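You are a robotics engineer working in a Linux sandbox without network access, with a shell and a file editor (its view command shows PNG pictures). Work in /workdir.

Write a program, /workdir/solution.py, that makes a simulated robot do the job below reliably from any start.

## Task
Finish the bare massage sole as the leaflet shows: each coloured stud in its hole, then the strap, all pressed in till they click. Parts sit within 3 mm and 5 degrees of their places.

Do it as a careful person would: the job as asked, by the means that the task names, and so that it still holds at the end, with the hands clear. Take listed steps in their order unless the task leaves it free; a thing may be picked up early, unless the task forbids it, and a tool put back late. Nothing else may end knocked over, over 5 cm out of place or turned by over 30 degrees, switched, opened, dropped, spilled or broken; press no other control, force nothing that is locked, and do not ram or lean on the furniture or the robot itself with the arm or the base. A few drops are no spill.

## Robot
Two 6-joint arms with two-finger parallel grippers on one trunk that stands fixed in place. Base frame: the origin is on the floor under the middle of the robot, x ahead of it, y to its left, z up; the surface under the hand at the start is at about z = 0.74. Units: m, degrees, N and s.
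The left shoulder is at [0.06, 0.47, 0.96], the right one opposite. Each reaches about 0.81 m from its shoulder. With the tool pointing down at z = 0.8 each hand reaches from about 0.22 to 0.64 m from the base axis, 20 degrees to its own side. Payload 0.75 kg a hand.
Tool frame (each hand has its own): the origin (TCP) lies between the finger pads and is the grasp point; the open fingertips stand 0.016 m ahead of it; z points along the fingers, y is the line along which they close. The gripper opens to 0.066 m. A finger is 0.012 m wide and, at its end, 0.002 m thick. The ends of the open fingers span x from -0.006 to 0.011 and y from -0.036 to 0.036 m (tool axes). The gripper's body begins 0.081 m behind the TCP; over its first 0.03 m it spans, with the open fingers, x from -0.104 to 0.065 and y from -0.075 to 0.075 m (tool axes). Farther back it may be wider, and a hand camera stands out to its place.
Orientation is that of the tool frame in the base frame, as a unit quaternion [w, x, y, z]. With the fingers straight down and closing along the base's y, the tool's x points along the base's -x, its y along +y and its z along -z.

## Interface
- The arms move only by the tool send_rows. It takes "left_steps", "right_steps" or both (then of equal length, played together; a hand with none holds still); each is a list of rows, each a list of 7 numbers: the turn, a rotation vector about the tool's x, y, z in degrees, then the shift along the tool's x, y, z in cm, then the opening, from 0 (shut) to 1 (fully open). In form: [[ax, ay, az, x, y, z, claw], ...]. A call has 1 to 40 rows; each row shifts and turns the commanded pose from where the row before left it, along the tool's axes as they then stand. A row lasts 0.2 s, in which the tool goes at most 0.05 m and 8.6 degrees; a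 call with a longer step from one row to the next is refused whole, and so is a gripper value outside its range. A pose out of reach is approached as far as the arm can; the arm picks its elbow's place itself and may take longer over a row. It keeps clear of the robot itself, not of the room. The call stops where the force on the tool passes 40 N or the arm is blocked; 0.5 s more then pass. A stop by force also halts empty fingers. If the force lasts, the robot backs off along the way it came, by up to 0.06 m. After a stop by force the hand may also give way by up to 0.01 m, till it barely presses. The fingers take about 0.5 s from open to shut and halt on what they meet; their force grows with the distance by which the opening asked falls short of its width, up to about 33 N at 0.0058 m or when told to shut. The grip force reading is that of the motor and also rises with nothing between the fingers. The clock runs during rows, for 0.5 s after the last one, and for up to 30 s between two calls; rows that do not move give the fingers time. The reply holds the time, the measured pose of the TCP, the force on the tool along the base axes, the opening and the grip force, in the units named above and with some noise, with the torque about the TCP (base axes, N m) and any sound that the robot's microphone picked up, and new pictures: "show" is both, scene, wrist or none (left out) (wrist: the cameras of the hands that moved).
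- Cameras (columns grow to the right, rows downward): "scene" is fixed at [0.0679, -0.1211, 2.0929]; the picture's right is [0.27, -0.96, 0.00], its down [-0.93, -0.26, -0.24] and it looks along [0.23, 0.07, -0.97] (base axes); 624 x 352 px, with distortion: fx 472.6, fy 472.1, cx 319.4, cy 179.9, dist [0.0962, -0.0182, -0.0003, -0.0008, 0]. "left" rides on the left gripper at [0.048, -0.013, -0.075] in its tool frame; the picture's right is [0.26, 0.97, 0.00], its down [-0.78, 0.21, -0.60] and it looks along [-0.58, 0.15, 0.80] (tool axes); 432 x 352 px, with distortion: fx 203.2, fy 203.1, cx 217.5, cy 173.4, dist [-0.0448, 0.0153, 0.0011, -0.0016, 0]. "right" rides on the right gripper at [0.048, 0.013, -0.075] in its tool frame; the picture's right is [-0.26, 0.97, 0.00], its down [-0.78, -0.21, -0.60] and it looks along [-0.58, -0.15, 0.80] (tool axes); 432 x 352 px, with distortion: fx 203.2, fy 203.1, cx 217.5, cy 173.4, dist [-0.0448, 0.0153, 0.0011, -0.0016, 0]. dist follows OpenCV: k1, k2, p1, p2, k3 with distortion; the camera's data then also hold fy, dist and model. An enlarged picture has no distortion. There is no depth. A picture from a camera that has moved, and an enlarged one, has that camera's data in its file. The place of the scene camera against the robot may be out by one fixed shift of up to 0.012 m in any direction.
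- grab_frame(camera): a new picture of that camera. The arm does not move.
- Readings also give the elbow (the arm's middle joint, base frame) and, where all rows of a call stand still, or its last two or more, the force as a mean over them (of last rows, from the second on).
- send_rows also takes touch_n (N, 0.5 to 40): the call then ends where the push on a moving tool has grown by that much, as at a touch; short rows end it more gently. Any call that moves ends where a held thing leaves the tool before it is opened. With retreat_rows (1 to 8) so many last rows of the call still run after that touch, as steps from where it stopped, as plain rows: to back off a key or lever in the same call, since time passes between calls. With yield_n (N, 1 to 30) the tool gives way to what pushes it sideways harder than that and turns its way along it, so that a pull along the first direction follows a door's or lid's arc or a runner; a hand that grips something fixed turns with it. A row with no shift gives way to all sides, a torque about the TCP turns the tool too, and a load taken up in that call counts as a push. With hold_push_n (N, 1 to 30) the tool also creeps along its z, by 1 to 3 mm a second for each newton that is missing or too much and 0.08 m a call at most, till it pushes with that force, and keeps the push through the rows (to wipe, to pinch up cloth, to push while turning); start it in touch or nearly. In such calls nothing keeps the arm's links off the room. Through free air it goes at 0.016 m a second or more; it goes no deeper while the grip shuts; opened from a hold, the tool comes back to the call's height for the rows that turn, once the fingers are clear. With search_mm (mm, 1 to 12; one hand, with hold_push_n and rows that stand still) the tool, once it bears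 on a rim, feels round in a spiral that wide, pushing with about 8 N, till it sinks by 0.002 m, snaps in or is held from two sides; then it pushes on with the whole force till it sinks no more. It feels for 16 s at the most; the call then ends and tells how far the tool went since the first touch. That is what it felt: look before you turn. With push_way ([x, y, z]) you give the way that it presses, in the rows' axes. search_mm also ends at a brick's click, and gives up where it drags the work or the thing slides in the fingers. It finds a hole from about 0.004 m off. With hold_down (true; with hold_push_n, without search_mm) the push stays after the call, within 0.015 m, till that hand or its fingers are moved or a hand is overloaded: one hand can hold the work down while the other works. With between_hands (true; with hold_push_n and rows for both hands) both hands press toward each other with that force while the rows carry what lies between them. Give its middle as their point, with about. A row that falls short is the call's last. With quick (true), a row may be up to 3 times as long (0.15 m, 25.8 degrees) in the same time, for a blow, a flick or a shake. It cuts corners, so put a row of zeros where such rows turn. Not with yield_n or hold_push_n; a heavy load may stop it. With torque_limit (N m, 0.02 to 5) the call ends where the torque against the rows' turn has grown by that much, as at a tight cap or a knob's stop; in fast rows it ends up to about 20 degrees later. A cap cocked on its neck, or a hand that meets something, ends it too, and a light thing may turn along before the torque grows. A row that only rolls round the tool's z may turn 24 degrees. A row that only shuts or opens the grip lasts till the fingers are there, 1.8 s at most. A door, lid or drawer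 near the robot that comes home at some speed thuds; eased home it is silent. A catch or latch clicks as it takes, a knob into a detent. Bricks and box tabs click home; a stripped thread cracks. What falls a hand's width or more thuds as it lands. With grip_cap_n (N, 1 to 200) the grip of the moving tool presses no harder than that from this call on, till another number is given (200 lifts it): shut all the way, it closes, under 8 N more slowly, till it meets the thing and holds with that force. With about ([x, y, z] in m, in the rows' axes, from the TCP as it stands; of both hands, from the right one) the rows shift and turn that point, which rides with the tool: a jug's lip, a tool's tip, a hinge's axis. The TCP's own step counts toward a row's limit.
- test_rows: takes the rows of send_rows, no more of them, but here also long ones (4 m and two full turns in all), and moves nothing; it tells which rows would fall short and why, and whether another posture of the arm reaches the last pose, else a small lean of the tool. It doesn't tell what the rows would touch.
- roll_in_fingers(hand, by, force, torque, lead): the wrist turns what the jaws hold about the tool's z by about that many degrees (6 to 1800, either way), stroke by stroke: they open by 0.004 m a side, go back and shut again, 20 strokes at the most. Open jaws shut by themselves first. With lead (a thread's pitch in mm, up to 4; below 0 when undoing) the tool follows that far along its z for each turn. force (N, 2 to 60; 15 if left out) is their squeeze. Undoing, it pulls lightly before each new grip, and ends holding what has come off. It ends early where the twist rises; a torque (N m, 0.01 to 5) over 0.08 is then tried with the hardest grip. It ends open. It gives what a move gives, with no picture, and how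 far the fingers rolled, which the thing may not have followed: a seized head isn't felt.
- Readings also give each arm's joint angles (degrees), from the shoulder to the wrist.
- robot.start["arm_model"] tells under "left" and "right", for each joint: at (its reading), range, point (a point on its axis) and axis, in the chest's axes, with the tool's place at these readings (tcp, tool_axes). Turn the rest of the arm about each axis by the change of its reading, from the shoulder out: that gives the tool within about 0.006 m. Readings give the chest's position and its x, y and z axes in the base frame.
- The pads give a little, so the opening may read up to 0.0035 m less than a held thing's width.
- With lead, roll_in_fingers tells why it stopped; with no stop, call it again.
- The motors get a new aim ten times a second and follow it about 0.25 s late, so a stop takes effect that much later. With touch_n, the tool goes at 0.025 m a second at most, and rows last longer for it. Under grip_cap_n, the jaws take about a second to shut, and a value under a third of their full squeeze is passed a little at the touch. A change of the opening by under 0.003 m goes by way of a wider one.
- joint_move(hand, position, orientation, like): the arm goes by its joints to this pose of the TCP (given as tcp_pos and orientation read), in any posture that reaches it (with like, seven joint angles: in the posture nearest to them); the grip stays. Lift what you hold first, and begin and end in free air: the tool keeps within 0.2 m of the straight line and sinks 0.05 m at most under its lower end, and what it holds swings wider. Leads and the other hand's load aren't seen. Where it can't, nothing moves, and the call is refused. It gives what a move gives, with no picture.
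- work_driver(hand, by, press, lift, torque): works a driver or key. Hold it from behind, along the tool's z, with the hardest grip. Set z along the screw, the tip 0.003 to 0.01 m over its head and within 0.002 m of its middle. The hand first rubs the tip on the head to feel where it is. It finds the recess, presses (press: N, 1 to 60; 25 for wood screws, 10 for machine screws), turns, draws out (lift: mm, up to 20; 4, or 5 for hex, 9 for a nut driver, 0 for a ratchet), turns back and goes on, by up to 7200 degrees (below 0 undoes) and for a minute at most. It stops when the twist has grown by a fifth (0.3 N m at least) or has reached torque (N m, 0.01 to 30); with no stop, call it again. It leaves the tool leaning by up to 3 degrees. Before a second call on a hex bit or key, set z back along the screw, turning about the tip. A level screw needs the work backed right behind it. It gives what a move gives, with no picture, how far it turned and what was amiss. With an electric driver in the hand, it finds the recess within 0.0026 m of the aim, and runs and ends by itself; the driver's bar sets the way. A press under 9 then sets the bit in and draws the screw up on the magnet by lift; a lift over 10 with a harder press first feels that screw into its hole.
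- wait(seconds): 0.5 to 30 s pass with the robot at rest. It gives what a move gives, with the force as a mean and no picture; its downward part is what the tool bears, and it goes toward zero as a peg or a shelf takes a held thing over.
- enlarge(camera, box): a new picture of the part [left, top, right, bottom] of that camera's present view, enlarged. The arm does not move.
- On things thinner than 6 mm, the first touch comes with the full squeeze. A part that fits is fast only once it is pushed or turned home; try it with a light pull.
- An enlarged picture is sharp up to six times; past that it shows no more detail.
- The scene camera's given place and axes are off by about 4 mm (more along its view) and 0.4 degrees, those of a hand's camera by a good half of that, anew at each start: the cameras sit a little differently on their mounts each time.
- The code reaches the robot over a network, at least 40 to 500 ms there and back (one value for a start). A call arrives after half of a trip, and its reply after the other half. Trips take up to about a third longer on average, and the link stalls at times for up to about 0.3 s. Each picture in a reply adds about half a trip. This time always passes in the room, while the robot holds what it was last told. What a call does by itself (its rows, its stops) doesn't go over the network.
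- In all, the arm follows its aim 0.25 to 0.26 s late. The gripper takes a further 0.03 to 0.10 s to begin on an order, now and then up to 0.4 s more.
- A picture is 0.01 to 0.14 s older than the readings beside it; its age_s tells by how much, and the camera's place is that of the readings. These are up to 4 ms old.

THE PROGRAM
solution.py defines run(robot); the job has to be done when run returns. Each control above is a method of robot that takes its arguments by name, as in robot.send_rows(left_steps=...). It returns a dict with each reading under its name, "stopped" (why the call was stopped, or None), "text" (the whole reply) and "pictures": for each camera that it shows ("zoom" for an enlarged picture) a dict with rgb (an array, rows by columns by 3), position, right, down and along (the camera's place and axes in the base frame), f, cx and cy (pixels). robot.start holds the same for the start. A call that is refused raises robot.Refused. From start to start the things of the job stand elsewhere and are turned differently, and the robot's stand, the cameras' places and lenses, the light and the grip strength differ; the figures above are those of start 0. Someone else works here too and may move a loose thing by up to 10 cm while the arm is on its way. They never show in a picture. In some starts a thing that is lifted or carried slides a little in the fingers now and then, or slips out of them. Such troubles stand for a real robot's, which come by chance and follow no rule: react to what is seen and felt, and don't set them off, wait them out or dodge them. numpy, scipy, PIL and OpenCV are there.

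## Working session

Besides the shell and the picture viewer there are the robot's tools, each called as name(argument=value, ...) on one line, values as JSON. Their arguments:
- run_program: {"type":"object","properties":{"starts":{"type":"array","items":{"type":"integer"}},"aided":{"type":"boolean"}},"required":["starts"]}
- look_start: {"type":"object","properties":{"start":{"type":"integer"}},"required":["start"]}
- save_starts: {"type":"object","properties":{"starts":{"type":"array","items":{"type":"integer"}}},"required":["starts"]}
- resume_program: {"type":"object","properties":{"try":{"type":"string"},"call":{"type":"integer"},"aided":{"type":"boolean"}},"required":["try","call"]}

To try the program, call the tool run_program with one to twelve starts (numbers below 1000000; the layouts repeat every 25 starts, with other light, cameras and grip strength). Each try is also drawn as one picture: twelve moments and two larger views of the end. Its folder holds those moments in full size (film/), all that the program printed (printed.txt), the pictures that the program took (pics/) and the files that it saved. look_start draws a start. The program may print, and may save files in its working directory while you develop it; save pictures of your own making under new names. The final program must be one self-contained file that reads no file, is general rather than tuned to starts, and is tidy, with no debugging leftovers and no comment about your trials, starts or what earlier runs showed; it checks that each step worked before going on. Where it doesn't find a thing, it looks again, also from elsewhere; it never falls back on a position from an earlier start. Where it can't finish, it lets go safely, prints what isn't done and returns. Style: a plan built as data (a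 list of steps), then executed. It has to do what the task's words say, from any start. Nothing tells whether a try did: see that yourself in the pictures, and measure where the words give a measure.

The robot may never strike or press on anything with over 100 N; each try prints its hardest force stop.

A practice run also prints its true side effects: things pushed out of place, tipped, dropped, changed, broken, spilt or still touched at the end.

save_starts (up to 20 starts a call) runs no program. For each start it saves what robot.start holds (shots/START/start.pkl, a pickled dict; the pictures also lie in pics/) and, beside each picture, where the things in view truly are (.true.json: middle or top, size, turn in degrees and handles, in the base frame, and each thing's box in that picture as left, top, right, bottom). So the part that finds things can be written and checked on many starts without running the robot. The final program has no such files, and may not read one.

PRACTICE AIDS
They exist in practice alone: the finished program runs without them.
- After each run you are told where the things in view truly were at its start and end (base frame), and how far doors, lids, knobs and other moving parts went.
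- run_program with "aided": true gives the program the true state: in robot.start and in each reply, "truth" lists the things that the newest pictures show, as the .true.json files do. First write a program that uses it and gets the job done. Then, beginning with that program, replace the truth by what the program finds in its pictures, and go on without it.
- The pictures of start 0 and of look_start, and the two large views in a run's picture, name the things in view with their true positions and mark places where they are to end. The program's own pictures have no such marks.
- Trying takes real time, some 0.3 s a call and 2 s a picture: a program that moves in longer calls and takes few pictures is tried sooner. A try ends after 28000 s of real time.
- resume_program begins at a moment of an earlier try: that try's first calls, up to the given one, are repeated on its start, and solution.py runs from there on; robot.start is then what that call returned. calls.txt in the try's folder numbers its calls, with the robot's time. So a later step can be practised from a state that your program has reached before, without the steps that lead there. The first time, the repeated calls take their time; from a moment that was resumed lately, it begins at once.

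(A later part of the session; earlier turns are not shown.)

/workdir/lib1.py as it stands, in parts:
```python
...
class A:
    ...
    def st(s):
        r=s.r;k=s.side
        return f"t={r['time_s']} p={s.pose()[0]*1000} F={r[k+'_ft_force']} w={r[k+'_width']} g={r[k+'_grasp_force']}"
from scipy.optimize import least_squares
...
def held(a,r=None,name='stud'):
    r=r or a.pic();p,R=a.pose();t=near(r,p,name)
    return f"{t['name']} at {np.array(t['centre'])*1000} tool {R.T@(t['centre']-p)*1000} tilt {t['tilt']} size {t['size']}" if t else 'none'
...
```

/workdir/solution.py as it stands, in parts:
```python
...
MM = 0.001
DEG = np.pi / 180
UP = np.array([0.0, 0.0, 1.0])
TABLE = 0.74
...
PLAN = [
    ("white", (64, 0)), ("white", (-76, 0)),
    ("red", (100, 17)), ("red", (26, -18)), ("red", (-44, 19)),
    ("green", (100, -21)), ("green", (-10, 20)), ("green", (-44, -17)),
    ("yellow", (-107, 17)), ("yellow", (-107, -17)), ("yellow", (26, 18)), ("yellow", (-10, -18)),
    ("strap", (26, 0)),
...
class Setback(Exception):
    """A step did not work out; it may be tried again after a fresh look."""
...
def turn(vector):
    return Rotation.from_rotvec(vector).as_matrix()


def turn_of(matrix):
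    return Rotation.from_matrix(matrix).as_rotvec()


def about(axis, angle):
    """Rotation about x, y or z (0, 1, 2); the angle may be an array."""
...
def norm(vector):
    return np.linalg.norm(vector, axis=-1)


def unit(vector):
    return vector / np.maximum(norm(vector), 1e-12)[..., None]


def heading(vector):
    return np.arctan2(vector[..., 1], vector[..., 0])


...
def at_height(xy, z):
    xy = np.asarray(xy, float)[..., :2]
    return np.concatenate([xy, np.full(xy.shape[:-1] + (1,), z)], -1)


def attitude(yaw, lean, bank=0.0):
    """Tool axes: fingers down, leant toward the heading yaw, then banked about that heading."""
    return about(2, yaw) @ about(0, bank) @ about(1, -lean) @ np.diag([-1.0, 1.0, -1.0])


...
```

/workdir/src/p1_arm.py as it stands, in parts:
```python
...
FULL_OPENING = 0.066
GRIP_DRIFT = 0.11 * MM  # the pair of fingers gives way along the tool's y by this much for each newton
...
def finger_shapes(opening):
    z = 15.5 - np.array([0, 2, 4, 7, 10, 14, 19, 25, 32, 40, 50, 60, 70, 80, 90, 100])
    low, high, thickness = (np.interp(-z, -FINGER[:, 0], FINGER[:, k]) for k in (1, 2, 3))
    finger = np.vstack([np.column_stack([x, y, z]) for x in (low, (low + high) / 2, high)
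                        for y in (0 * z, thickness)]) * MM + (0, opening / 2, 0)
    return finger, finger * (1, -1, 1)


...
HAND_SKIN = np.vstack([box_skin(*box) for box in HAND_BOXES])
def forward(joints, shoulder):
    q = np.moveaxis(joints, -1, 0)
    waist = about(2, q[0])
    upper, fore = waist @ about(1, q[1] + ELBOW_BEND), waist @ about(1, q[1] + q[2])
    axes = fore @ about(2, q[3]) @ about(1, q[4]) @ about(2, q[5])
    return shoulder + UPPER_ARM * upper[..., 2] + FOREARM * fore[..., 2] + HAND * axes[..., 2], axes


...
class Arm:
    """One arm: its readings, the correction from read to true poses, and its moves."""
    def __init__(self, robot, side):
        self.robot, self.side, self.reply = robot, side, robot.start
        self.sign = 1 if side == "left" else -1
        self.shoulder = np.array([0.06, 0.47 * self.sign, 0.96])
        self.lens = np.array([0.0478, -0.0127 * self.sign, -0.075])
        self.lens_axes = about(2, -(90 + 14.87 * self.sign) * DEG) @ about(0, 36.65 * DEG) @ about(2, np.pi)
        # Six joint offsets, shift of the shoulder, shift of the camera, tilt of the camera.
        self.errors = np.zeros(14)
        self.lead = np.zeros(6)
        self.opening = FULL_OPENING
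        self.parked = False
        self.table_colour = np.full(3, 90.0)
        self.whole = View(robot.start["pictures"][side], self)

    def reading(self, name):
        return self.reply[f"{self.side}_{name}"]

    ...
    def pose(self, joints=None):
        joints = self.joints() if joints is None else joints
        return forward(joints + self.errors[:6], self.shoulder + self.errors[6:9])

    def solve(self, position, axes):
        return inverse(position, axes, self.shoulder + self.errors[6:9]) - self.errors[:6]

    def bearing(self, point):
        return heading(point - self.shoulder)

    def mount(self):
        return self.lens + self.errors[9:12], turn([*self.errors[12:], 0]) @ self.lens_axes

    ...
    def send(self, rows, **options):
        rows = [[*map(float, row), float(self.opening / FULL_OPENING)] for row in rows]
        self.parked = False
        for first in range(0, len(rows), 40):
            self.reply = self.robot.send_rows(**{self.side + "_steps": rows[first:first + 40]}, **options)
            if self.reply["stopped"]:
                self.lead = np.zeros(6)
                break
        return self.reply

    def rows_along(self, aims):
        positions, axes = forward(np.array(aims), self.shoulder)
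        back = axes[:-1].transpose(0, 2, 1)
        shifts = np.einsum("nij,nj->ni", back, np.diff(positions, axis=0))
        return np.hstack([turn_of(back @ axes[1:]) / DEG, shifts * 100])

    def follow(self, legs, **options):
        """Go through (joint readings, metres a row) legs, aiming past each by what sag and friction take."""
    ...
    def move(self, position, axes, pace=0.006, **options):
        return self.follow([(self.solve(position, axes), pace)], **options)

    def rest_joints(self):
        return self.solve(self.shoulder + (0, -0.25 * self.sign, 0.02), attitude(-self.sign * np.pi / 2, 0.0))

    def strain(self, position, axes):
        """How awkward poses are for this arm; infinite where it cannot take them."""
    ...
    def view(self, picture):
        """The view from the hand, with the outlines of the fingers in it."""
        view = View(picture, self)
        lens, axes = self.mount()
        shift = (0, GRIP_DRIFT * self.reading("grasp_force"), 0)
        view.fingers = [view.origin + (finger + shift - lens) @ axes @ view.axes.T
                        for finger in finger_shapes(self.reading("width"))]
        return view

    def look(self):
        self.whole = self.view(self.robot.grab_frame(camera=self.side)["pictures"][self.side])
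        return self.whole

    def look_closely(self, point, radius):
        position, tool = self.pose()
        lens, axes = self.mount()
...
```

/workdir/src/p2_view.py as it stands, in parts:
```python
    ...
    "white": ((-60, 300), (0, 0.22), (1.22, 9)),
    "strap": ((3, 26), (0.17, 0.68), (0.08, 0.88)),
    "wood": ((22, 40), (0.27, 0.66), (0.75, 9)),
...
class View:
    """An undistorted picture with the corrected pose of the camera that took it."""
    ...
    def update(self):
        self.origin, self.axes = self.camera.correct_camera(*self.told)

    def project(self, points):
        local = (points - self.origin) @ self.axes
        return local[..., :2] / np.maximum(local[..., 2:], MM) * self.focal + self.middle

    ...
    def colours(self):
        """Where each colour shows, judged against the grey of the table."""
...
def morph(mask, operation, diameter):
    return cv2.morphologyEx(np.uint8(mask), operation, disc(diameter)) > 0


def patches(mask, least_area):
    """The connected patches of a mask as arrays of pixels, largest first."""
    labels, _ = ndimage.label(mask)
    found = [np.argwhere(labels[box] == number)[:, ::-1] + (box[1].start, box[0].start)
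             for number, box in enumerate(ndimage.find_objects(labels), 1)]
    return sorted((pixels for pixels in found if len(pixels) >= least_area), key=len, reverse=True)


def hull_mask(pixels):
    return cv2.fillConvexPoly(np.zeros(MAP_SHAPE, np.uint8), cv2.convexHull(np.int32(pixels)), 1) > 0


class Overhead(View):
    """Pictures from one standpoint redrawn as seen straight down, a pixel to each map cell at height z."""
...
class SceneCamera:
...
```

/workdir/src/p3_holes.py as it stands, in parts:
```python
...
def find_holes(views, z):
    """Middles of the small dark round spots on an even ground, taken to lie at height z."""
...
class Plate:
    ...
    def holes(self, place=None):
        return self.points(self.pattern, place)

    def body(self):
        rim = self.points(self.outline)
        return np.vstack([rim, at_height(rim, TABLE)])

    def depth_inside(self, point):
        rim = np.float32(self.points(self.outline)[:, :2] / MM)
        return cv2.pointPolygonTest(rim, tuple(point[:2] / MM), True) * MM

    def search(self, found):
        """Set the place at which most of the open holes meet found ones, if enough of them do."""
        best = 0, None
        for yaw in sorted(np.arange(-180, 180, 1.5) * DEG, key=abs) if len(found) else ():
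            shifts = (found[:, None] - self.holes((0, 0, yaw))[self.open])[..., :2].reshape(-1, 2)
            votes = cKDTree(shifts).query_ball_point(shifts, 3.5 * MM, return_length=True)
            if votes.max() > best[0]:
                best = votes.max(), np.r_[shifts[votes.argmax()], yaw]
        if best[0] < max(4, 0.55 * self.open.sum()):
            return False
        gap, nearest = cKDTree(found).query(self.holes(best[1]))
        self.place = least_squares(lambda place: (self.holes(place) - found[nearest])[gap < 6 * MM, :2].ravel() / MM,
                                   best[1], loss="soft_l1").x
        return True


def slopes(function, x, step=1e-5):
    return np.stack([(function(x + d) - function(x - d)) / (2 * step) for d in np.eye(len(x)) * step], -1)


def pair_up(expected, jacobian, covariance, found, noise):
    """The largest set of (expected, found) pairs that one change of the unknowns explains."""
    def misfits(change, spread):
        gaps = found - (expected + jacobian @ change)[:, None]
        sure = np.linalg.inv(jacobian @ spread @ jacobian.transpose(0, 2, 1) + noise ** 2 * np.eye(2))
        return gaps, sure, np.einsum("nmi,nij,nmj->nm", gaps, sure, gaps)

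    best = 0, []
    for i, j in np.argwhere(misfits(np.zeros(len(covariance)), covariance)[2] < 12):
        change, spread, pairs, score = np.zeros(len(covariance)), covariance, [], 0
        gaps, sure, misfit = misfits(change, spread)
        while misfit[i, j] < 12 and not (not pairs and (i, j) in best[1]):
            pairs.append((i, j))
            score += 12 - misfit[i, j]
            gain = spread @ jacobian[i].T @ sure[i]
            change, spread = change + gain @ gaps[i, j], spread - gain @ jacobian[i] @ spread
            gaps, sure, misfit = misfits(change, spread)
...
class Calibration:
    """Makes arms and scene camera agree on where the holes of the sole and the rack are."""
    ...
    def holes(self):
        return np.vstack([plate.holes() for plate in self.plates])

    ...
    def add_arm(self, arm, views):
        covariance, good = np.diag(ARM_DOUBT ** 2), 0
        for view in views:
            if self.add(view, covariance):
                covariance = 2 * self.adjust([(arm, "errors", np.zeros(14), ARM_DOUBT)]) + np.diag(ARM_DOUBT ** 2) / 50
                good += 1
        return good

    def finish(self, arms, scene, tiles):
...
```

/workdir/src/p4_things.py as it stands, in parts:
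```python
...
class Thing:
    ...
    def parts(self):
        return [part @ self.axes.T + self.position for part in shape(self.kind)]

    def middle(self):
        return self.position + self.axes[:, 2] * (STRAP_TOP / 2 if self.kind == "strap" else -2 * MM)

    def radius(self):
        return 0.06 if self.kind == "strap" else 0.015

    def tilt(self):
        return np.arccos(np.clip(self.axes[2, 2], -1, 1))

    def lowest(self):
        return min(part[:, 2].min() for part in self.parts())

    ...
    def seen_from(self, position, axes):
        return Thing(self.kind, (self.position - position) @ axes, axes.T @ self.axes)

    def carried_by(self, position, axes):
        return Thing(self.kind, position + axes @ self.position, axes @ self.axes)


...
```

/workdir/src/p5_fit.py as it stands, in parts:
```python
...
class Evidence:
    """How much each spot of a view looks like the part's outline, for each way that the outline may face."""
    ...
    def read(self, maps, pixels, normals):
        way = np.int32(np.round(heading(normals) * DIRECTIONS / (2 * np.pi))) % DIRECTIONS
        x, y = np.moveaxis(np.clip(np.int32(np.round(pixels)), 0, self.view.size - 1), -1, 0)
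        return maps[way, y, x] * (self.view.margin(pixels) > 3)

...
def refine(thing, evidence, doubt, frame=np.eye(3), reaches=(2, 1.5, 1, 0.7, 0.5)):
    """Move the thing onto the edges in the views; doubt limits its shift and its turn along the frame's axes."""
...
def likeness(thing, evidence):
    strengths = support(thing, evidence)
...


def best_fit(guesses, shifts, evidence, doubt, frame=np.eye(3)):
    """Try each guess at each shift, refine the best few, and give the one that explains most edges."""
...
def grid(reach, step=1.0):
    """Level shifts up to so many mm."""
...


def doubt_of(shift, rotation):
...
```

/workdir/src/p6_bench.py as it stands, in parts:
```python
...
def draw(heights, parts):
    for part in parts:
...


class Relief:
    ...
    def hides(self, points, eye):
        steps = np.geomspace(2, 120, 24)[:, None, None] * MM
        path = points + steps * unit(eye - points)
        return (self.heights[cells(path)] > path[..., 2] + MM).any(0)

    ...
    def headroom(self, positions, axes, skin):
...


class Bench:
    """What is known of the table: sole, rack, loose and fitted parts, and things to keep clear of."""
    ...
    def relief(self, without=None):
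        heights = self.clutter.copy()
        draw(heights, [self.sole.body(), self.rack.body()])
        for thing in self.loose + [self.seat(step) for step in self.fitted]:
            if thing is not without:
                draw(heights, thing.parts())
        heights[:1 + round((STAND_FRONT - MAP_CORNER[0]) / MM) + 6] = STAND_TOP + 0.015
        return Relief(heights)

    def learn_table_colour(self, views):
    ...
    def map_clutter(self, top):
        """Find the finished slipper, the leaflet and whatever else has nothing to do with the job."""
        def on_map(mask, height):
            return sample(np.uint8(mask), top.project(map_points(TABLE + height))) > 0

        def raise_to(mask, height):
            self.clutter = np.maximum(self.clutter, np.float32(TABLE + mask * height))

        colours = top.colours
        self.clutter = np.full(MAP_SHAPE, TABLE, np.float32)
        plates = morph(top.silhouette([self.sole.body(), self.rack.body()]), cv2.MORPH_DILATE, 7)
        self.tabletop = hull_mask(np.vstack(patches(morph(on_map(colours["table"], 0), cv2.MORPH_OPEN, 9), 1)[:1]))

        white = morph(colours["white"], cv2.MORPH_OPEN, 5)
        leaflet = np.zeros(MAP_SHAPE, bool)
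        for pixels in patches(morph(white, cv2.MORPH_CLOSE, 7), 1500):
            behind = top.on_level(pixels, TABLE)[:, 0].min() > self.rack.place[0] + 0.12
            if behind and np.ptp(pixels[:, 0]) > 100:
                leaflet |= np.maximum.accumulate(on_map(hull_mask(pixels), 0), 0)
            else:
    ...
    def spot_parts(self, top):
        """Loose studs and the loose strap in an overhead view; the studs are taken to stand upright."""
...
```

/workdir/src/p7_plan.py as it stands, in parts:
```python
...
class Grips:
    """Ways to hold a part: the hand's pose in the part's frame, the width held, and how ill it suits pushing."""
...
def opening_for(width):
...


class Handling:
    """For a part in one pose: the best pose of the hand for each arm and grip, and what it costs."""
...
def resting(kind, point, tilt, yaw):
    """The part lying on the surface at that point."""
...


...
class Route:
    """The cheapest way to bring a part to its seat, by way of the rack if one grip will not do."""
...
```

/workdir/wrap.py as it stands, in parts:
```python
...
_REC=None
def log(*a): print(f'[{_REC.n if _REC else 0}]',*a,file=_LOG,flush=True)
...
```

```bash
cd /workdir && python3 - <<'EOF'
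s=open('src/p1_arm.py').read()
s=s.replace('''    def rest_joints(self):
        return self.solve(self.shoulder + (0, -0.25 * self.sign, 0.02), attitude(-self.sign * np.pi / 2, 0.0))
''','''    def rise(self, height, pace=0.006):
        position, axes = self.pose()
        self.move(position + height * UP, axes, pace)

    def lower(self, position, axes, tolerance=0.6 * MM):
        """Come down onto a pose in ever shorter steps, none of which makes the shoulder turn back."""
        for _ in range(9):
            error = self.pose()[0] - position
            log('      lower', error / MM, turn_of(self.pose()[1] @ axes.T) / DEG, self.reading('ft_force'))  #D
            if error[2] < 0.6 * MM and norm(error[:2]) < tolerance or error[2] < -0.5 * MM:
                break
            height = error[2] * (0.3 if norm(error[:2]) < 2 * tolerance + 0.05 * error[2] else 0.65) - 0.4 * MM
            joints = self.solve(position + max(height, 0) * UP, axes)
            joints[1] = max(joints[1], self.joints()[1] + 0.04 * DEG)
            if self.follow([(joints, 0.005)])["stopped"]:
                break
        return self.pose()[0] - position

    def rest_pose(self):
        return self.shoulder + (0, -0.25 * self.sign, 0.02), attitude(-self.sign * np.pi / 2, 0.0)
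''')
s=s.replace('''        view = View(picture, self)
        lens, axes = self.mount()
        shift = (0, GRIP_DRIFT * self.reading("grasp_force"), 0)
        view.fingers = [view.origin + (finger + shift - lens) @ axes @ view.axes.T
                        for finger in finger_shapes(self.reading("width"))]
        return view
''','''        view = View(picture, self)
        position, axes = self.pose_in(view)
        view.fingers = [position + (finger + self.drift()) @ axes.T for finger in finger_shapes(self.reading("width"))]
        return view

    def pose_in(self, view):
        """The pose of the tool at the moment of a picture."""
        lens, axes = self.mount()
        return view.origin - view.axes @ axes.T @ lens, view.axes @ axes.T

    def drift(self):
        return np.array([0, GRIP_DRIFT * self.reading("grasp_force"), 0])
''')
s=s.replace("        self.parked = False\n        self.table_colour","        self.parked = False\n        self.held = None\n        self.clicks = 0\n        self.table_colour")
s=s.replace('''            if self.reply["stopped"]:
                self.lead''','''            self.clicks += "snap" in str(self.reply.get("heard"))
            if self.reply["stopped"]:
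                self.lead''')
open('src/p1_arm.py','w').write(s)

s=open('src/p2_view.py').read()
s=s.replace('''    "strap":''','''    "pale": ((-60, 300), (0, 0.3), (0.4, 9)),
    "strap":''')
open('src/p2_view.py','w').write(s)

s=open('src/p3_holes.py').read()
s=s.replace('''        return True


def slopes(''','''        return True

    def correct(self, view, target):
        """Correct the place by the holes in a view, above all by those near the target; tells if that worked."""
        found = find_holes([view], self.top)[:, :2]

        def expected(place):
            return self.holes(place)[self.open, :2]

        doubt = np.array([4 * MM, 4 * MM, 2 * DEG])
        numbers, matches = pair_up(expected(self.place), slopes(expected, self.place), np.diag(doubt ** 2),
                                   found, 0.8 * MM)
        if len(numbers) < 3:
            return False
        noise = 0.2 * MM + 0.01 * norm(found[matches] - target[:2])[:, None]
        before = self.place  #D
        self.place = least_squares(lambda place: np.r_[((expected(place)[numbers] - found[matches]) / noise).ravel(),
                                                       (place - self.place) / doubt], self.place, loss="soft_l1").x
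        log('    plate', len(numbers), 'of', len(found), (self.place - before) / [MM, MM, DEG], 'res', norm(expected(self.place)[numbers] - found[matches]) / MM)  #D
        return True


def slopes(''')
open('src/p3_holes.py','w').write(s)

s=open('src/p6_bench.py').read()
s=s.replace('''        steps = np.geomspace(2, 120, 24)[:, None, None] * MM
        path = points + steps * unit(eye - points)
''','''        path = points + np.multiply.outer(np.geomspace(2, 120, 32) * MM, unit(eye - points))
''')
s=s.replace("draw(heights, [self.sole.body(), self.rack.body()])","draw(heights, [plate.body() for plate in (self.sole, self.rack) if plate.place is not None])")
s=s.replace("self.tabletop = hull_mask(np.vstack(patches(morph(on_map(colours[\"table\"], 0), cv2.MORPH_OPEN, 9), 1)[:1]))",
"self.tabletop = hull_mask(np.vstack(patches(morph(on_map(colours[\"table\"], 0), cv2.MORPH_OPEN, 9), 1500)))")
open('src/p6_bench.py','w').write(s)
EOF
cat > src/p8_job.py <<'EOF'
# ---------------------------------------------------------------- the job

# Views of the holes for calibration: share of the way from rack to sole, mm ahead, yaw and lean of the hand.
CALIBRATION_VIEWS = [(0.6, 0, 150, -20), (0.0, -40, 0, 10), (0.3, 30, 70, 0), (0.7, -40, -70, 0),
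                     (1.0, 50, 0, 30), (0.3, 0, -50, 32), (0.7, 0, 50, 32), (0.0, 50, 0, 32)]
# Where in the tool frame a stud can be looked at, in mm.
VIEWING_SPOTS = np.array([(-45, 0, 55), (-10, 0, 70), (-70, 0, 90)])


class Job:
    def __init__(self, robot):
        self.arms = [Arm(robot, side) for side in ("left", "right")]
        self.scene, self.bench = SceneCamera(robot), Bench()

    # ------------------------------------------------------------ moving about

    def carry(self, arm, position, axes, descent=0.0):
        """Up, over and down to a pose, no higher than the things on the way call for."""
        relief, ends = self.bench.relief(), [arm.pose(), (position + descent * UP, axes)]
        load = [part[::3] for part in arm.held.parts()] if arm.held else []
        skin = np.vstack([HAND_SKIN, *finger_shapes(max(arm.opening, arm.reading("width"))), *load])
        for level in np.arange(TABLE + 0.04, TABLE + 0.3, 0.01):
            stations = [arm.solve(at_height(point, max(point[2], level)), frame) for point, frame in ends]
            if relief.headroom(*arm.pose(np.linspace(*stations, 40)), skin).min() > 0.018:
                break
        log('    carry', arm.side, position / MM, 'level', round(level, 2), 'q', arm.solve(position, axes) / DEG)  #D
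        if arm.follow([(stations[0], 0.012), (stations[1], 0.03), (arm.solve(position, axes), 0.012)])["stopped"]:
            raise Setback("the arm was stopped on its way")

    def park(self, arm):
        if not arm.parked:
            self.carry(arm, *arm.rest_pose())
            arm.parked = True

    def travel(self, arm, position, axes, descent=0.0):
        for other in self.arms:
            if other is not arm:
                self.park(other)
        self.carry(arm, position, axes, descent)

    # ------------------------------------------------------------ looking

    def survey(self):
        for arm in self.arms:
            self.park(arm)
        bench, tiles = self.bench, self.scene.tiles()
        for plate in (bench.rack, bench.sole):
            if not plate.search(find_holes(tiles, plate.top)):
                raise Setback("the sole or the rack is not to be seen")
        bench.learn_table_colour(tiles)
        top = Overhead(tiles, TABLE + PEG_TIP)
        bench.map_clutter(top)
        bench.loose = bench.spot_parts(top)
        log('survey', bench.sole.place / [MM, MM, DEG], bench.rack.place / [MM, MM, DEG], [(t.kind, (t.position[:2] / MM).round().tolist()) for t in bench.loose])  #D
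        return tiles

    def calibration_views(self, arm):
        relief, views = self.bench.relief(), []
        skin = np.vstack([HAND_SKIN, *finger_shapes(FULL_OPENING)])
        for share, ahead, yaw, lean in CALIBRATION_VIEWS:
            rack, sole = (plate.points(np.array([ahead * MM, 0])) for plate in (self.bench.rack, self.bench.sole))
            focus = rack + share * (sole - rack)
            axes = attitude(arm.bearing(focus) + yaw * DEG, lean * DEG)
            position = focus - axes @ (-0.03, 0, 0.11)
            for _ in range(40):
                if arm.strain(position, axes) > 4:
                    position = position + 0.01 * unit(at_height(arm.shoulder - position, 0))
                elif relief.headroom(position[None], axes[None], skin)[0] < 0.04:
                    position = position + 0.01 * UP
                else:
                    self.travel(arm, position, axes)
                    views.append(arm.look())
                    break
        return views

    def calibrate(self):
        """Look at the holes from many sides, to learn how far the arms' readings and the cameras are off."""
        self.survey()
        before = self.bench.sole.holes()
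        views = [self.calibration_views(arm) for arm in self.arms]
        tiles = self.survey()
        if norm(self.bench.sole.holes() - before).max() > 2 * MM:
            raise Setback("the sole has been moved")
        calibration = Calibration([self.bench.sole, self.bench.rack])
        for arm, own in zip(self.arms, views):
            arm.errors = np.zeros(14)
            if calibration.add_arm(arm, own) < 4:
                raise Setback(f"the {arm.side} camera did not make out the holes")
        calibration.finish(self.arms, self.scene, tiles)
        log('cal', ' '.join(f'{len(k)}:{np.sqrt(((v.project(calibration.holes()[k])-p)**2).mean()):.2f}' for v, k, p in calibration.sightings))  #D
        for own in views:
            for view in own:
                view.update()
            self.bench.learn_table_colour(own)
        self.survey()

    def viewpoint(self, arm, thing, relief, earlier):
        """A pose from which the hand's camera sees the thing aslant, unhidden and from a new side."""
        target = thing.middle()
        yaw, lean, spot = (values.ravel() for values in np.mgrid[-180:180:12, 0:50:8, :len(VIEWING_SPOTS)])
        axes = attitude(yaw * DEG, lean * DEG)
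        positions = target - np.einsum("nij,nj->ni", axes, VIEWING_SPOTS[spot] * MM + (thing.radius() - 0.015) * UP)
        eyes = positions + axes @ arm.lens
        sights = unit(eyes - target)
        points = np.vstack(thing.parts())
        cost = arm.strain(positions, axes) / 2 + ((np.arccos(sights[:, 2]) / DEG - 50) / 15) ** 2 + (spot == 2)
        cost += 15 * relief.hides(points[::len(points) // 20], eyes[:, None]).mean(1)
        for view in earlier:
            cost += 12 * np.maximum(sights @ unit(view.origin - target) - 0.55, 0)
        cost[relief.headroom(positions, axes, np.vstack([HAND_SKIN, *finger_shapes(FULL_OPENING)])) < 0.018] = np.inf
        if not np.isfinite(cost.min()):
            raise Setback(f"the {thing.kind} part cannot be looked at")
        return positions[cost.argmin()], axes[cost.argmin()]

    def guesses(self, thing):
        """The poses in which a part may have come to rest about here."""
        plates = [plate for plate in (self.bench.sole, self.bench.rack) if plate.depth_inside(thing.position) > -0.01]
        floors = [at_height(thing.position, level) for level in [TABLE] + [plate.top for plate in plates]]
        if thing.kind == "strap":
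            return [resting("strap", floor, 0.0, heading(thing.axes[:, 0]) + yaw * DEG)
                    for floor in floors for yaw in range(-15, 16, 3)]
        poses = [(0, 0), *itertools.product((50, 90, 115, 140, 163), range(0, 360, 30))]
        return ([resting(thing.kind, floor, tilt * DEG, yaw * DEG) for floor in floors for tilt, yaw in poses]
                + [Thing(thing.kind, floor + HEAD_FOOT * UP) for floor in floors[1:]])

    def inspect(self, arm, thing):
        """Find the exact pose of a loose part from two sides."""
        relief, evidence = self.bench.relief(without=thing), []
        arm.opening = FULL_OPENING
        for _ in range(2):
            self.travel(arm, *self.viewpoint(arm, thing, relief, [e.view for e in evidence]))
            evidence.append(Evidence(arm.look_closely(thing.middle(), thing.radius() + 0.018), thing, relief))
        dump('inspect', thing, evidence, self.guesses(thing))  #D
        fit = best_fit(self.guesses(thing), grid(13), evidence, doubt_of((3, 3, 1), 3 if thing.kind == "strap" else 15))
        report('  inspect', fit, evidence, self)  #D
        if likeness(fit, evidence) < 0.25:
            raise Setback(f"there is no {thing.kind} part where it was expected")
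        thing.position, thing.axes = fit.position, fit.axes
        if fit.tilt() < 10 * DEG:
            thing.axes = turn(np.cross(fit.axes[:, 2], UP)) @ fit.axes

    def check_grip(self, arm):
        """See how the part sits in the fingers now."""
        if arm.reading("width") < 0.4 * MM:
            arm.held = None
            raise Setback("the part is not in the fingers")
        view = arm.look_closely(arm.held.carried_by(*arm.pose()).middle(), arm.held.radius() + 0.01)
        position, axes = arm.pose_in(view)
        thing = arm.held.carried_by(position, axes)
        evidence = [Evidence(view, thing)]
        dump('grip', thing, evidence, (position, axes))  #D
        fit = refine(thing, evidence, doubt_of((1, 0.7, 1), (1, 4, 1)), axes, (3, 2, 1.5, 1, 0.7, 0.5))
        report('  grip', fit, evidence, self)  #D
        log('    moved in hand', (fit.position - thing.position) @ axes / MM, turn_of(fit.axes @ thing.axes.T) @ axes / DEG, 'w', arm.reading('width'), arm.reading('grasp_force'))  #D
        arm.held = fit.seen_from(position, axes)

    # ------------------------------------------------------------ handling

    def pick(self, route, thing):
        arm = route.arm
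        grip = thing.seen_from(route.position, route.axes)
        arm.opening = opening_for(route.width)
        self.travel(arm, route.position + 0.028 * UP, route.axes, 0.015)
        evidence = [Evidence(arm.look_closely(thing.middle(), thing.radius() + 0.012), thing, route.relief)]
        dump('hover', thing, evidence)  #D
        fit = best_fit([thing], grid(4), evidence, doubt_of((2, 2, 0.3), 0.5))
        report('  hover', fit, evidence, self)  #D
        log('    shift', (fit.position - thing.position) / MM)  #D
        if likeness(fit, evidence) < 0.2:
            raise Setback(f"the {thing.kind} part has been moved")
        position = route.position + fit.position - thing.position
        arm.lower(position, route.axes)
        arm.opening = 0
        arm.send(np.zeros((2, 6)))
        arm.held = Thing(thing.kind, fit.position, thing.axes).seen_from(*arm.pose())
        arm.held.position[1] = grip.position[1] + arm.drift()[1]
        log('    closed', (arm.held.position - grip.position) / MM, 'w', arm.reading('width'), arm.reading('grasp_force'))  #D
        self.bench.loose.remove(thing)

    def hand_pose(self, arm, goal):
        """The best pose of the hand for putting what it holds into the goal pose."""
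        grip = Thing(goal.kind, np.zeros(3)).seen_from(arm.held.position, arm.held.axes)
        handling = Handling(goal, Grips([(grip.position, grip.axes, arm.reading("width"), 0)]), [arm], self.bench.relief())
        return handling.costs[0, 0], handling.positions[0, 0], handling.axes[0, 0]

    def put(self, arm, goal, plate):
        local = goal.seen_from(plate.points(np.zeros(2)), about(2, plate.place[2]))
        sunk = max(plate.top - goal.lowest(), 0)
        cost, position, axes = self.hand_pose(arm, goal)
        self.travel(arm, position + (sunk + 0.02) * UP, axes, 0.015)
        self.check_grip(arm)
        if not plate.correct(arm.look(), goal.position):
            log('    PLATE NOT SEEN')  #D
        goal = local.carried_by(plate.points(np.zeros(2)), about(2, plate.place[2]))
        cost, position, axes = self.hand_pose(arm, goal)
        log('    put cost', round(cost, 1), 'lean', round(np.arccos(-axes[2, 2]) / DEG))  #D
        arm.lower(position + (sunk + 0.8 * MM) * UP, axes, 0.5 * MM)
        if sunk > MM:
            way = forward(arm.joints(), 0)[1].T @ -UP
            arm.send(np.zeros((5, 6)), hold_push_n=20 if plate is self.bench.sole else 6, search_mm=4, push_way=way.tolist())
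            log('    pushed', (arm.pose()[0] - position) / MM, arm.reading('ft_force'), arm.reply['stopped'], arm.reply.get('heard'))  #D
        shift = arm.drift() * 100
        arm.opening = opening_for(arm.reading("width") + MM)
        arm.send([np.r_[0, 0, 0, shift], np.zeros(6)])
        log('    opened', (arm.pose()[0] - position) / MM, arm.reading('ft_force'))  #D
        arm.held = None
        arm.rise(0.03)
        log('    risen', (arm.pose()[0] - position) / MM, arm.reading('ft_force'))  #D
        return goal

    def fit(self, step):
        bench = self.bench
        log('STEP', step)  #D
        routes = [(Route(thing, bench.seat(step), self.arms, bench), thing)
                  for thing in bench.loose if thing.kind == step[0]]
        if not routes:
            raise Setback(f"no {step[0]} part is to be seen")
        route, thing = min(routes, key=lambda entry: entry[0].cost)
        for _ in range(5):
            self.inspect(route.arm, thing)
            seat = bench.seat(step)
            route = Route(thing, seat, self.arms, bench)
            log('  route', round(route.cost, 1), route.arm.side, 'lean', round(np.arccos(-route.axes[2, 2]) / DEG), 'to', route.goal is seat, route.goal.position / MM, round(route.goal.tilt() / DEG))  #D
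            if route.cost > HOPELESS:
                raise Setback(f"the {thing.kind} part cannot be gripped where it lies")
            self.pick(route, thing)
            thing = self.put(route.arm, route.goal, bench.sole if route.goal is seat else bench.rack)
            if route.goal is seat:
                break
            bench.loose.append(thing)
            route = Route(thing, seat, self.arms, bench)
        bench.fitted.append(step)
        bench.sole.open[PLAN.index(step)] = False
        bench.sole.correct(route.arm.look(), thing.position)
        report('  seated', bench.seat(step), [], self)  #D


def run(robot):
    job = Job(robot)
    for _ in range(3):
        try:
            job.calibrate()
            break
        except Setback as setback:
            log('SETBACK', setback)  #D
    for step in PLAN:
        for _ in range(2):
            try:
                job.fit(step)
                break
            except Setback as setback:
                log('SETBACK', setback)  #D
                job.survey()
    for arm in job.arms:
        job.park(arm)
EOF
cat > build.sh <<'EOF'
#!/bin/bash
cd /workdir
if [ "$1" = final ]; then cat src/p*.py | grep -v '#D$' > solution.py; else cat src/p*.py "$@" wrap.py > solution.py; fi
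python3 -m py_compile solution.py
EOF
cat >> wrap.py <<'EOF'
def dump(tag,thing,evidence,extra=None):
    def ev(e):
        v=e.view;h=e.relief.heights if e.relief else None
        return dict(rgb=cv2.imencode('.png',np.uint8(v.rgb))[1],focal=v.focal,middle=v.middle,origin=v.origin,axes=v.axes,fingers=v.fingers,table=v.camera.table_colour,
                    heights=None if h is None else cv2.imencode('.png',np.uint16((h-TABLE)*1e4+.5))[1])
    th=lambda t:(t.kind,t.position,t.axes)
    if isinstance(extra,list): extra=[th(t) for t in extra]
    with open('fits.pkl','ab') as f: _pk.dump((tag,_REC.n,th(thing),[ev(e) for e in evidence],extra,_REC.truth),f)
def report(tag,fit,evidence,job):
    s=f'{tag} {fit.kind} {fit.position/MM} tilt {fit.tilt()/DEG:.1f} az {heading(fit.axes[:,0 if fit.kind=="strap" else 2])/DEG:.1f} like {[round(float(likeness(fit,[e])),2) for e in evidence]}'
    c=fit.position+fit.axes[:,2]*(.0325 if fit.kind=='strap' else -.0025)
    T=[t for t in (_REC.truth or []) if fit.kind in t['name']]
    if T:
        t=min(T,key=lambda t:norm(t['centre']-c));s+=f' | true-fit {(t["centre"]-c)/MM} tilt {t["tilt"]} yaw {t["yaw"]}'
    log(s)
EOF
./build.sh
```

```text
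(no output)
```

run_program(starts=[24,4,1,6], aided=true)

```text
start 24: the program ran to its end; ended at 1048 s after 435 calls; force stops 0; side effects: none; picture: runs/024_start24/film.png
truly, at the start (base frame, m): bare massage sole middle [0.442, -0.144, 0.752], turned -90.0 degrees; red stud middle [0.275, -0.092, 0.752], turned -53.0 degrees; green stud middle [0.397, 0.135, 0.752], turned 167.0 degrees; white stud middle [0.292, 0.052, 0.752], turned 136.0 degrees; yellow stud middle [0.284, -0.038, 0.752], turned -175.0 degrees; red stud middle [0.281, 0.146, 0.752], turned 33.0 degrees; green stud middle [0.455, 0.135, 0.752], turned 23.0 degrees; yellow stud middle [0.277, 0.001, 0.752], turned 76.0 degrees; red stud middle [0.505, 0.142, 0.752], turned -177.0 degrees; green stud middle [0.59, -0.059, 0.752], turned 103.0 degrees; white stud middle [0.474, -0.016, 0.756], turned -90.0 degrees; yellow stud middle [0.547, -0.06, 0.752], turned -80.0 degrees; yellow stud middle [0.43, -0.054, 0.752], turned -41.0 degrees; slipper strap middle [0.572, 0.017, 0.772], turned -87.0 degrees; shelf support middle [0.342, 0.223, 0.746], turned 95.0 degrees; shelf support middle [0.438, 0.223, 0.746], turned 86.0 degrees
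truly, at the end (base frame, m): bare massage sole middle [0.435, -0.145, 0.752], turned -93.0 degrees; red stud middle [0.534, -0.133, 0.766], turned -125.0 degrees; green stud middle [0.388, -0.159, 0.766], turned 88.0 degrees; white stud middle [0.497, -0.148, 0.767], turned 135.0 degrees; yellow stud middle [0.327, -0.121, 0.766], turned 116.0 degrees; red stud middle [0.458, -0.164, 0.767], turned -20.0 degrees; green stud middle [0.424, -0.124, 0.766], turned -21.0 degrees; yellow stud middle [0.46, -0.128, 0.766], turned 22.0 degrees; red stud middle [0.391, -0.123, 0.767], turned 127.0 degrees; green stud middle [0.532, -0.171, 0.767], turned 91.0 degrees; white stud middle [0.357, -0.14, 0.766], turned -80.0 degrees; yellow stud middle [0.422, -0.162, 0.766], turned -85.0 degrees; yellow stud middle [0.325, -0.155, 0.766], turned -48.0 degrees; slipper strap middle [0.459, -0.146, 0.788], turned -93.0 degrees; shelf support middle [0.342, 0.223, 0.746], turned 95.0 degrees; header post middle [0.412, 0.325, 0.747], turned -90.0 degrees

start 4: the program ran to its end; ended at 843 s after 400 calls; force stops 1, the hardest at 40 N; side effects: none; picture: runs/024_start4/film.png
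truly, at the start (base frame, m): bare massage sole middle [0.46, -0.236, 0.752], turned -90.0 degrees; red stud middle [0.282, -0.003, 0.752], turned -178.0 degrees; green stud middle [0.565, -0.114, 0.752], turned 73.0 degrees; white stud middle [0.302, 0.04, 0.752], turned -58.0 degrees; yellow stud middle [0.474, -0.024, 0.756], turned -90.0 degrees; red stud middle [0.295, -0.194, 0.752], turned 153.0 degrees; green stud middle [0.286, -0.138, 0.752], turned 102.0 degrees; yellow stud middle [0.502, 0.061, 0.752], turned 42.0 degrees; red stud middle [0.432, -0.154, 0.752], turned 54.0 degrees; green stud middle [0.352, -0.153, 0.752], turned 75.0 degrees; white stud middle [0.474, -0.116, 0.756], turned -90.0 degrees; yellow stud middle [0.434, 0.056, 0.752], turned -97.0 degrees; yellow stud middle [0.381, 0.045, 0.752], turned 62.0 degrees; slipper strap middle [0.581, -0.022, 0.772], turned -133.0 degrees; shelf support middle [0.342, 0.123, 0.746], turned 95.0 degrees; shelf support middle [0.438, 0.123, 0.746], turned 86.0 degrees
truly, at the end (base frame, m): bare massage sole middle [0.465, -0.232, 0.752], turned -92.0 degrees; red stud middle [0.488, -0.251, 0.766], turned -36.0 degrees; green stud middle [0.562, -0.256, 0.767], turned 68.0 degrees; yellow stud middle [0.452, -0.249, 0.766], turned -121.0 degrees; red stud middle [0.419, -0.211, 0.767], turned -167.0 degrees; green stud middle [0.418, -0.247, 0.767], turned 20.0 degrees; yellow stud middle [0.489, -0.215, 0.767], turned 73.0 degrees; red stud middle [0.563, -0.219, 0.766], turned 30.0 degrees; green stud middle [0.453, -0.211, 0.767], turned 42.0 degrees; white stud middle [0.387, -0.229, 0.766], turned -61.0 degrees; yellow stud middle [0.355, -0.245, 0.767], turned -73.0 degrees;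 yellow stud middle [0.357, -0.21, 0.766], turned 12.0 degrees; slipper strap middle [0.489, -0.233, 0.788], turned -92.0 degrees; shelf support middle [0.342, 0.123, 0.746], turned 95.0 degrees; header post middle [0.412, 0.225, 0.747], turned -90.0 degrees; header post middle [0.412, 0.275, 0.747], turned -90.0 degrees

start 1: the program ran to its end; ended at 1287 s after 567 calls; force stops 1, the hardest at 40 N; side effects: none; picture: runs/024_start1/film.png
truly, at the start (base frame, m): bare massage sole middle [0.462, -0.147, 0.752], turned -92.0 degrees; red stud middle [0.28, 0.03, 0.752], turned -87.0 degrees; green stud middle [0.281, -0.085, 0.752], turned 33.0 degrees; white stud middle [0.27, 0.08, 0.752], turned 154.0 degrees; yellow stud middle [0.474, 0.076, 0.756], turned -90.0 degrees; red stud middle [0.592, 0.125, 0.752], turned 133.0 degrees; green stud middle [0.332, -0.093, 0.749], turned -180.0 degrees; yellow stud middle [0.462, -0.053, 0.752], turned 49.0 degrees; red stud middle [0.534, 0.022, 0.752], turned -104.0 degrees; green stud middle [0.297, -0.019, 0.752], turned 18.0 degrees; white stud middle [0.533, 0.179, 0.752], turned 25.0 degrees; yellow stud middle [0.334, 0.14, 0.752], turned 25.0 degrees; yellow stud middle [0.435, 0.134, 0.752], turned -6.0 degrees; slipper strap middle [0.567, -0.017, 0.772], turned -88.0 degrees; shelf support middle [0.342, 0.223, 0.746], turned 95.0 degrees; shelf support middle [0.438, 0.223, 0.746], turned 86.0 degrees
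truly, at the end (base frame, m): bare massage sole middle [0.462, -0.153, 0.752], turned -89.0 degrees; red stud middle [0.559, -0.133, 0.766], turned -42.0 degrees; green stud middle [0.449, -0.133, 0.766], turned -20.0 degrees; white stud middle [0.524, -0.151, 0.767], turned -13.0 degrees; yellow stud middle [0.45, -0.171, 0.766], turned -137.0 degrees; red stud middle [0.415, -0.135, 0.766], turned 57.0 degrees; green stud middle [0.56, -0.171, 0.767], turned -50.0 degrees; yellow stud middle [0.352, -0.138, 0.766], turned 15.0 degrees; red stud middle [0.486, -0.17, 0.766], turned -108.0 degrees; green stud middle [0.416, -0.171, 0.766], turned -15.0 degrees; white stud middle [0.383, -0.154, 0.766], turned -35.0 degrees; yellow stud middle [0.353, -0.172, 0.767], turned -42.0 degrees; yellow stud middle [0.485, -0.134, 0.766], turned -68.0 degrees; slipper strap middle [0.485, -0.152, 0.788], turned -88.0 degrees; shelf support middle [0.342, 0.223, 0.746], turned 95.0 degrees; header post middle [0.412, 0.325, 0.747], turned -90.0 degrees

start 6: the program ran to its end; ended at 1131 s after 525 calls; force stops 1, the hardest at 40 N; side effects: none; picture: runs/024_start6/film.png
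truly, at the start (base frame, m): bare massage sole middle [0.46, -0.136, 0.752], turned -90.0 degrees; red stud middle [0.374, 0.156, 0.749], turned 8.0 degrees; green stud middle [0.283, 0.087, 0.752], turned 168.0 degrees; white stud middle [0.293, -0.059, 0.752], turned 11.0 degrees; yellow stud middle [0.288, 0.156, 0.752], turned -15.0 degrees; red stud middle [0.414, 0.175, 0.752], turned -69.0 degrees; green stud middle [0.352, 0.147, 0.752], turned 172.0 degrees; yellow stud middle [0.275, 0.041, 0.752], turned -151.0 degrees; red stud middle [0.56, -0.043, 0.752], turned 144.0 degrees; green stud middle [0.273, -0.019, 0.752], turned 11.0 degrees; white stud middle [0.532, 0.171, 0.752], turned -29.0 degrees; yellow stud middle [0.28, -0.146, 0.752], turned -9.0 degrees; yellow stud middle [0.619, 0.154, 0.752], turned -151.0 degrees; slipper strap middle [0.553, 0.05, 0.772], turned -50.0 degrees; finished massage slipper middle [0.46, -0.284, 0.78], turned -92.0 degrees; shelf support middle [0.342, 0.223, 0.746], turned 95.0 degrees
truly, at the end (base frame, m): bare massage sole middle [0.496, -0.112, 0.752], turned -87.0 degrees; red stud middle [0.449, -0.095, 0.766], turned -132.0 degrees; green stud middle [0.594, -0.128, 0.767], turned 107.0 degrees; white stud middle [0.558, -0.109, 0.766], turned -14.0 degrees; yellow stud middle [0.519, -0.093, 0.766], turned -87.0 degrees; red stud middle [0.521, -0.129, 0.766], turned -54.0 degrees; green stud middle [0.483, -0.092, 0.766], turned 53.0 degrees; yellow stud middle [0.386, -0.1, 0.767], turned 126.0 degrees; red stud middle [0.593, -0.09, 0.766], turned 141.0 degrees; green stud middle [0.273, -0.019, 0.752], turned 11.0 degrees; white stud middle [0.418, -0.116, 0.766], turned -84.0 degrees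; yellow stud middle [0.388, -0.134, 0.766], turned -53.0 degrees; yellow stud middle [0.485, -0.13, 0.766], turned 145.0 degrees; slipper strap middle [0.52, -0.111, 0.788], turned -87.0 degrees; shelf support middle [0.342, 0.223, 0.746], turned 95.0 degrees; header post middle [0.412, 0.325, 0.747], turned -90.0 degrees
```

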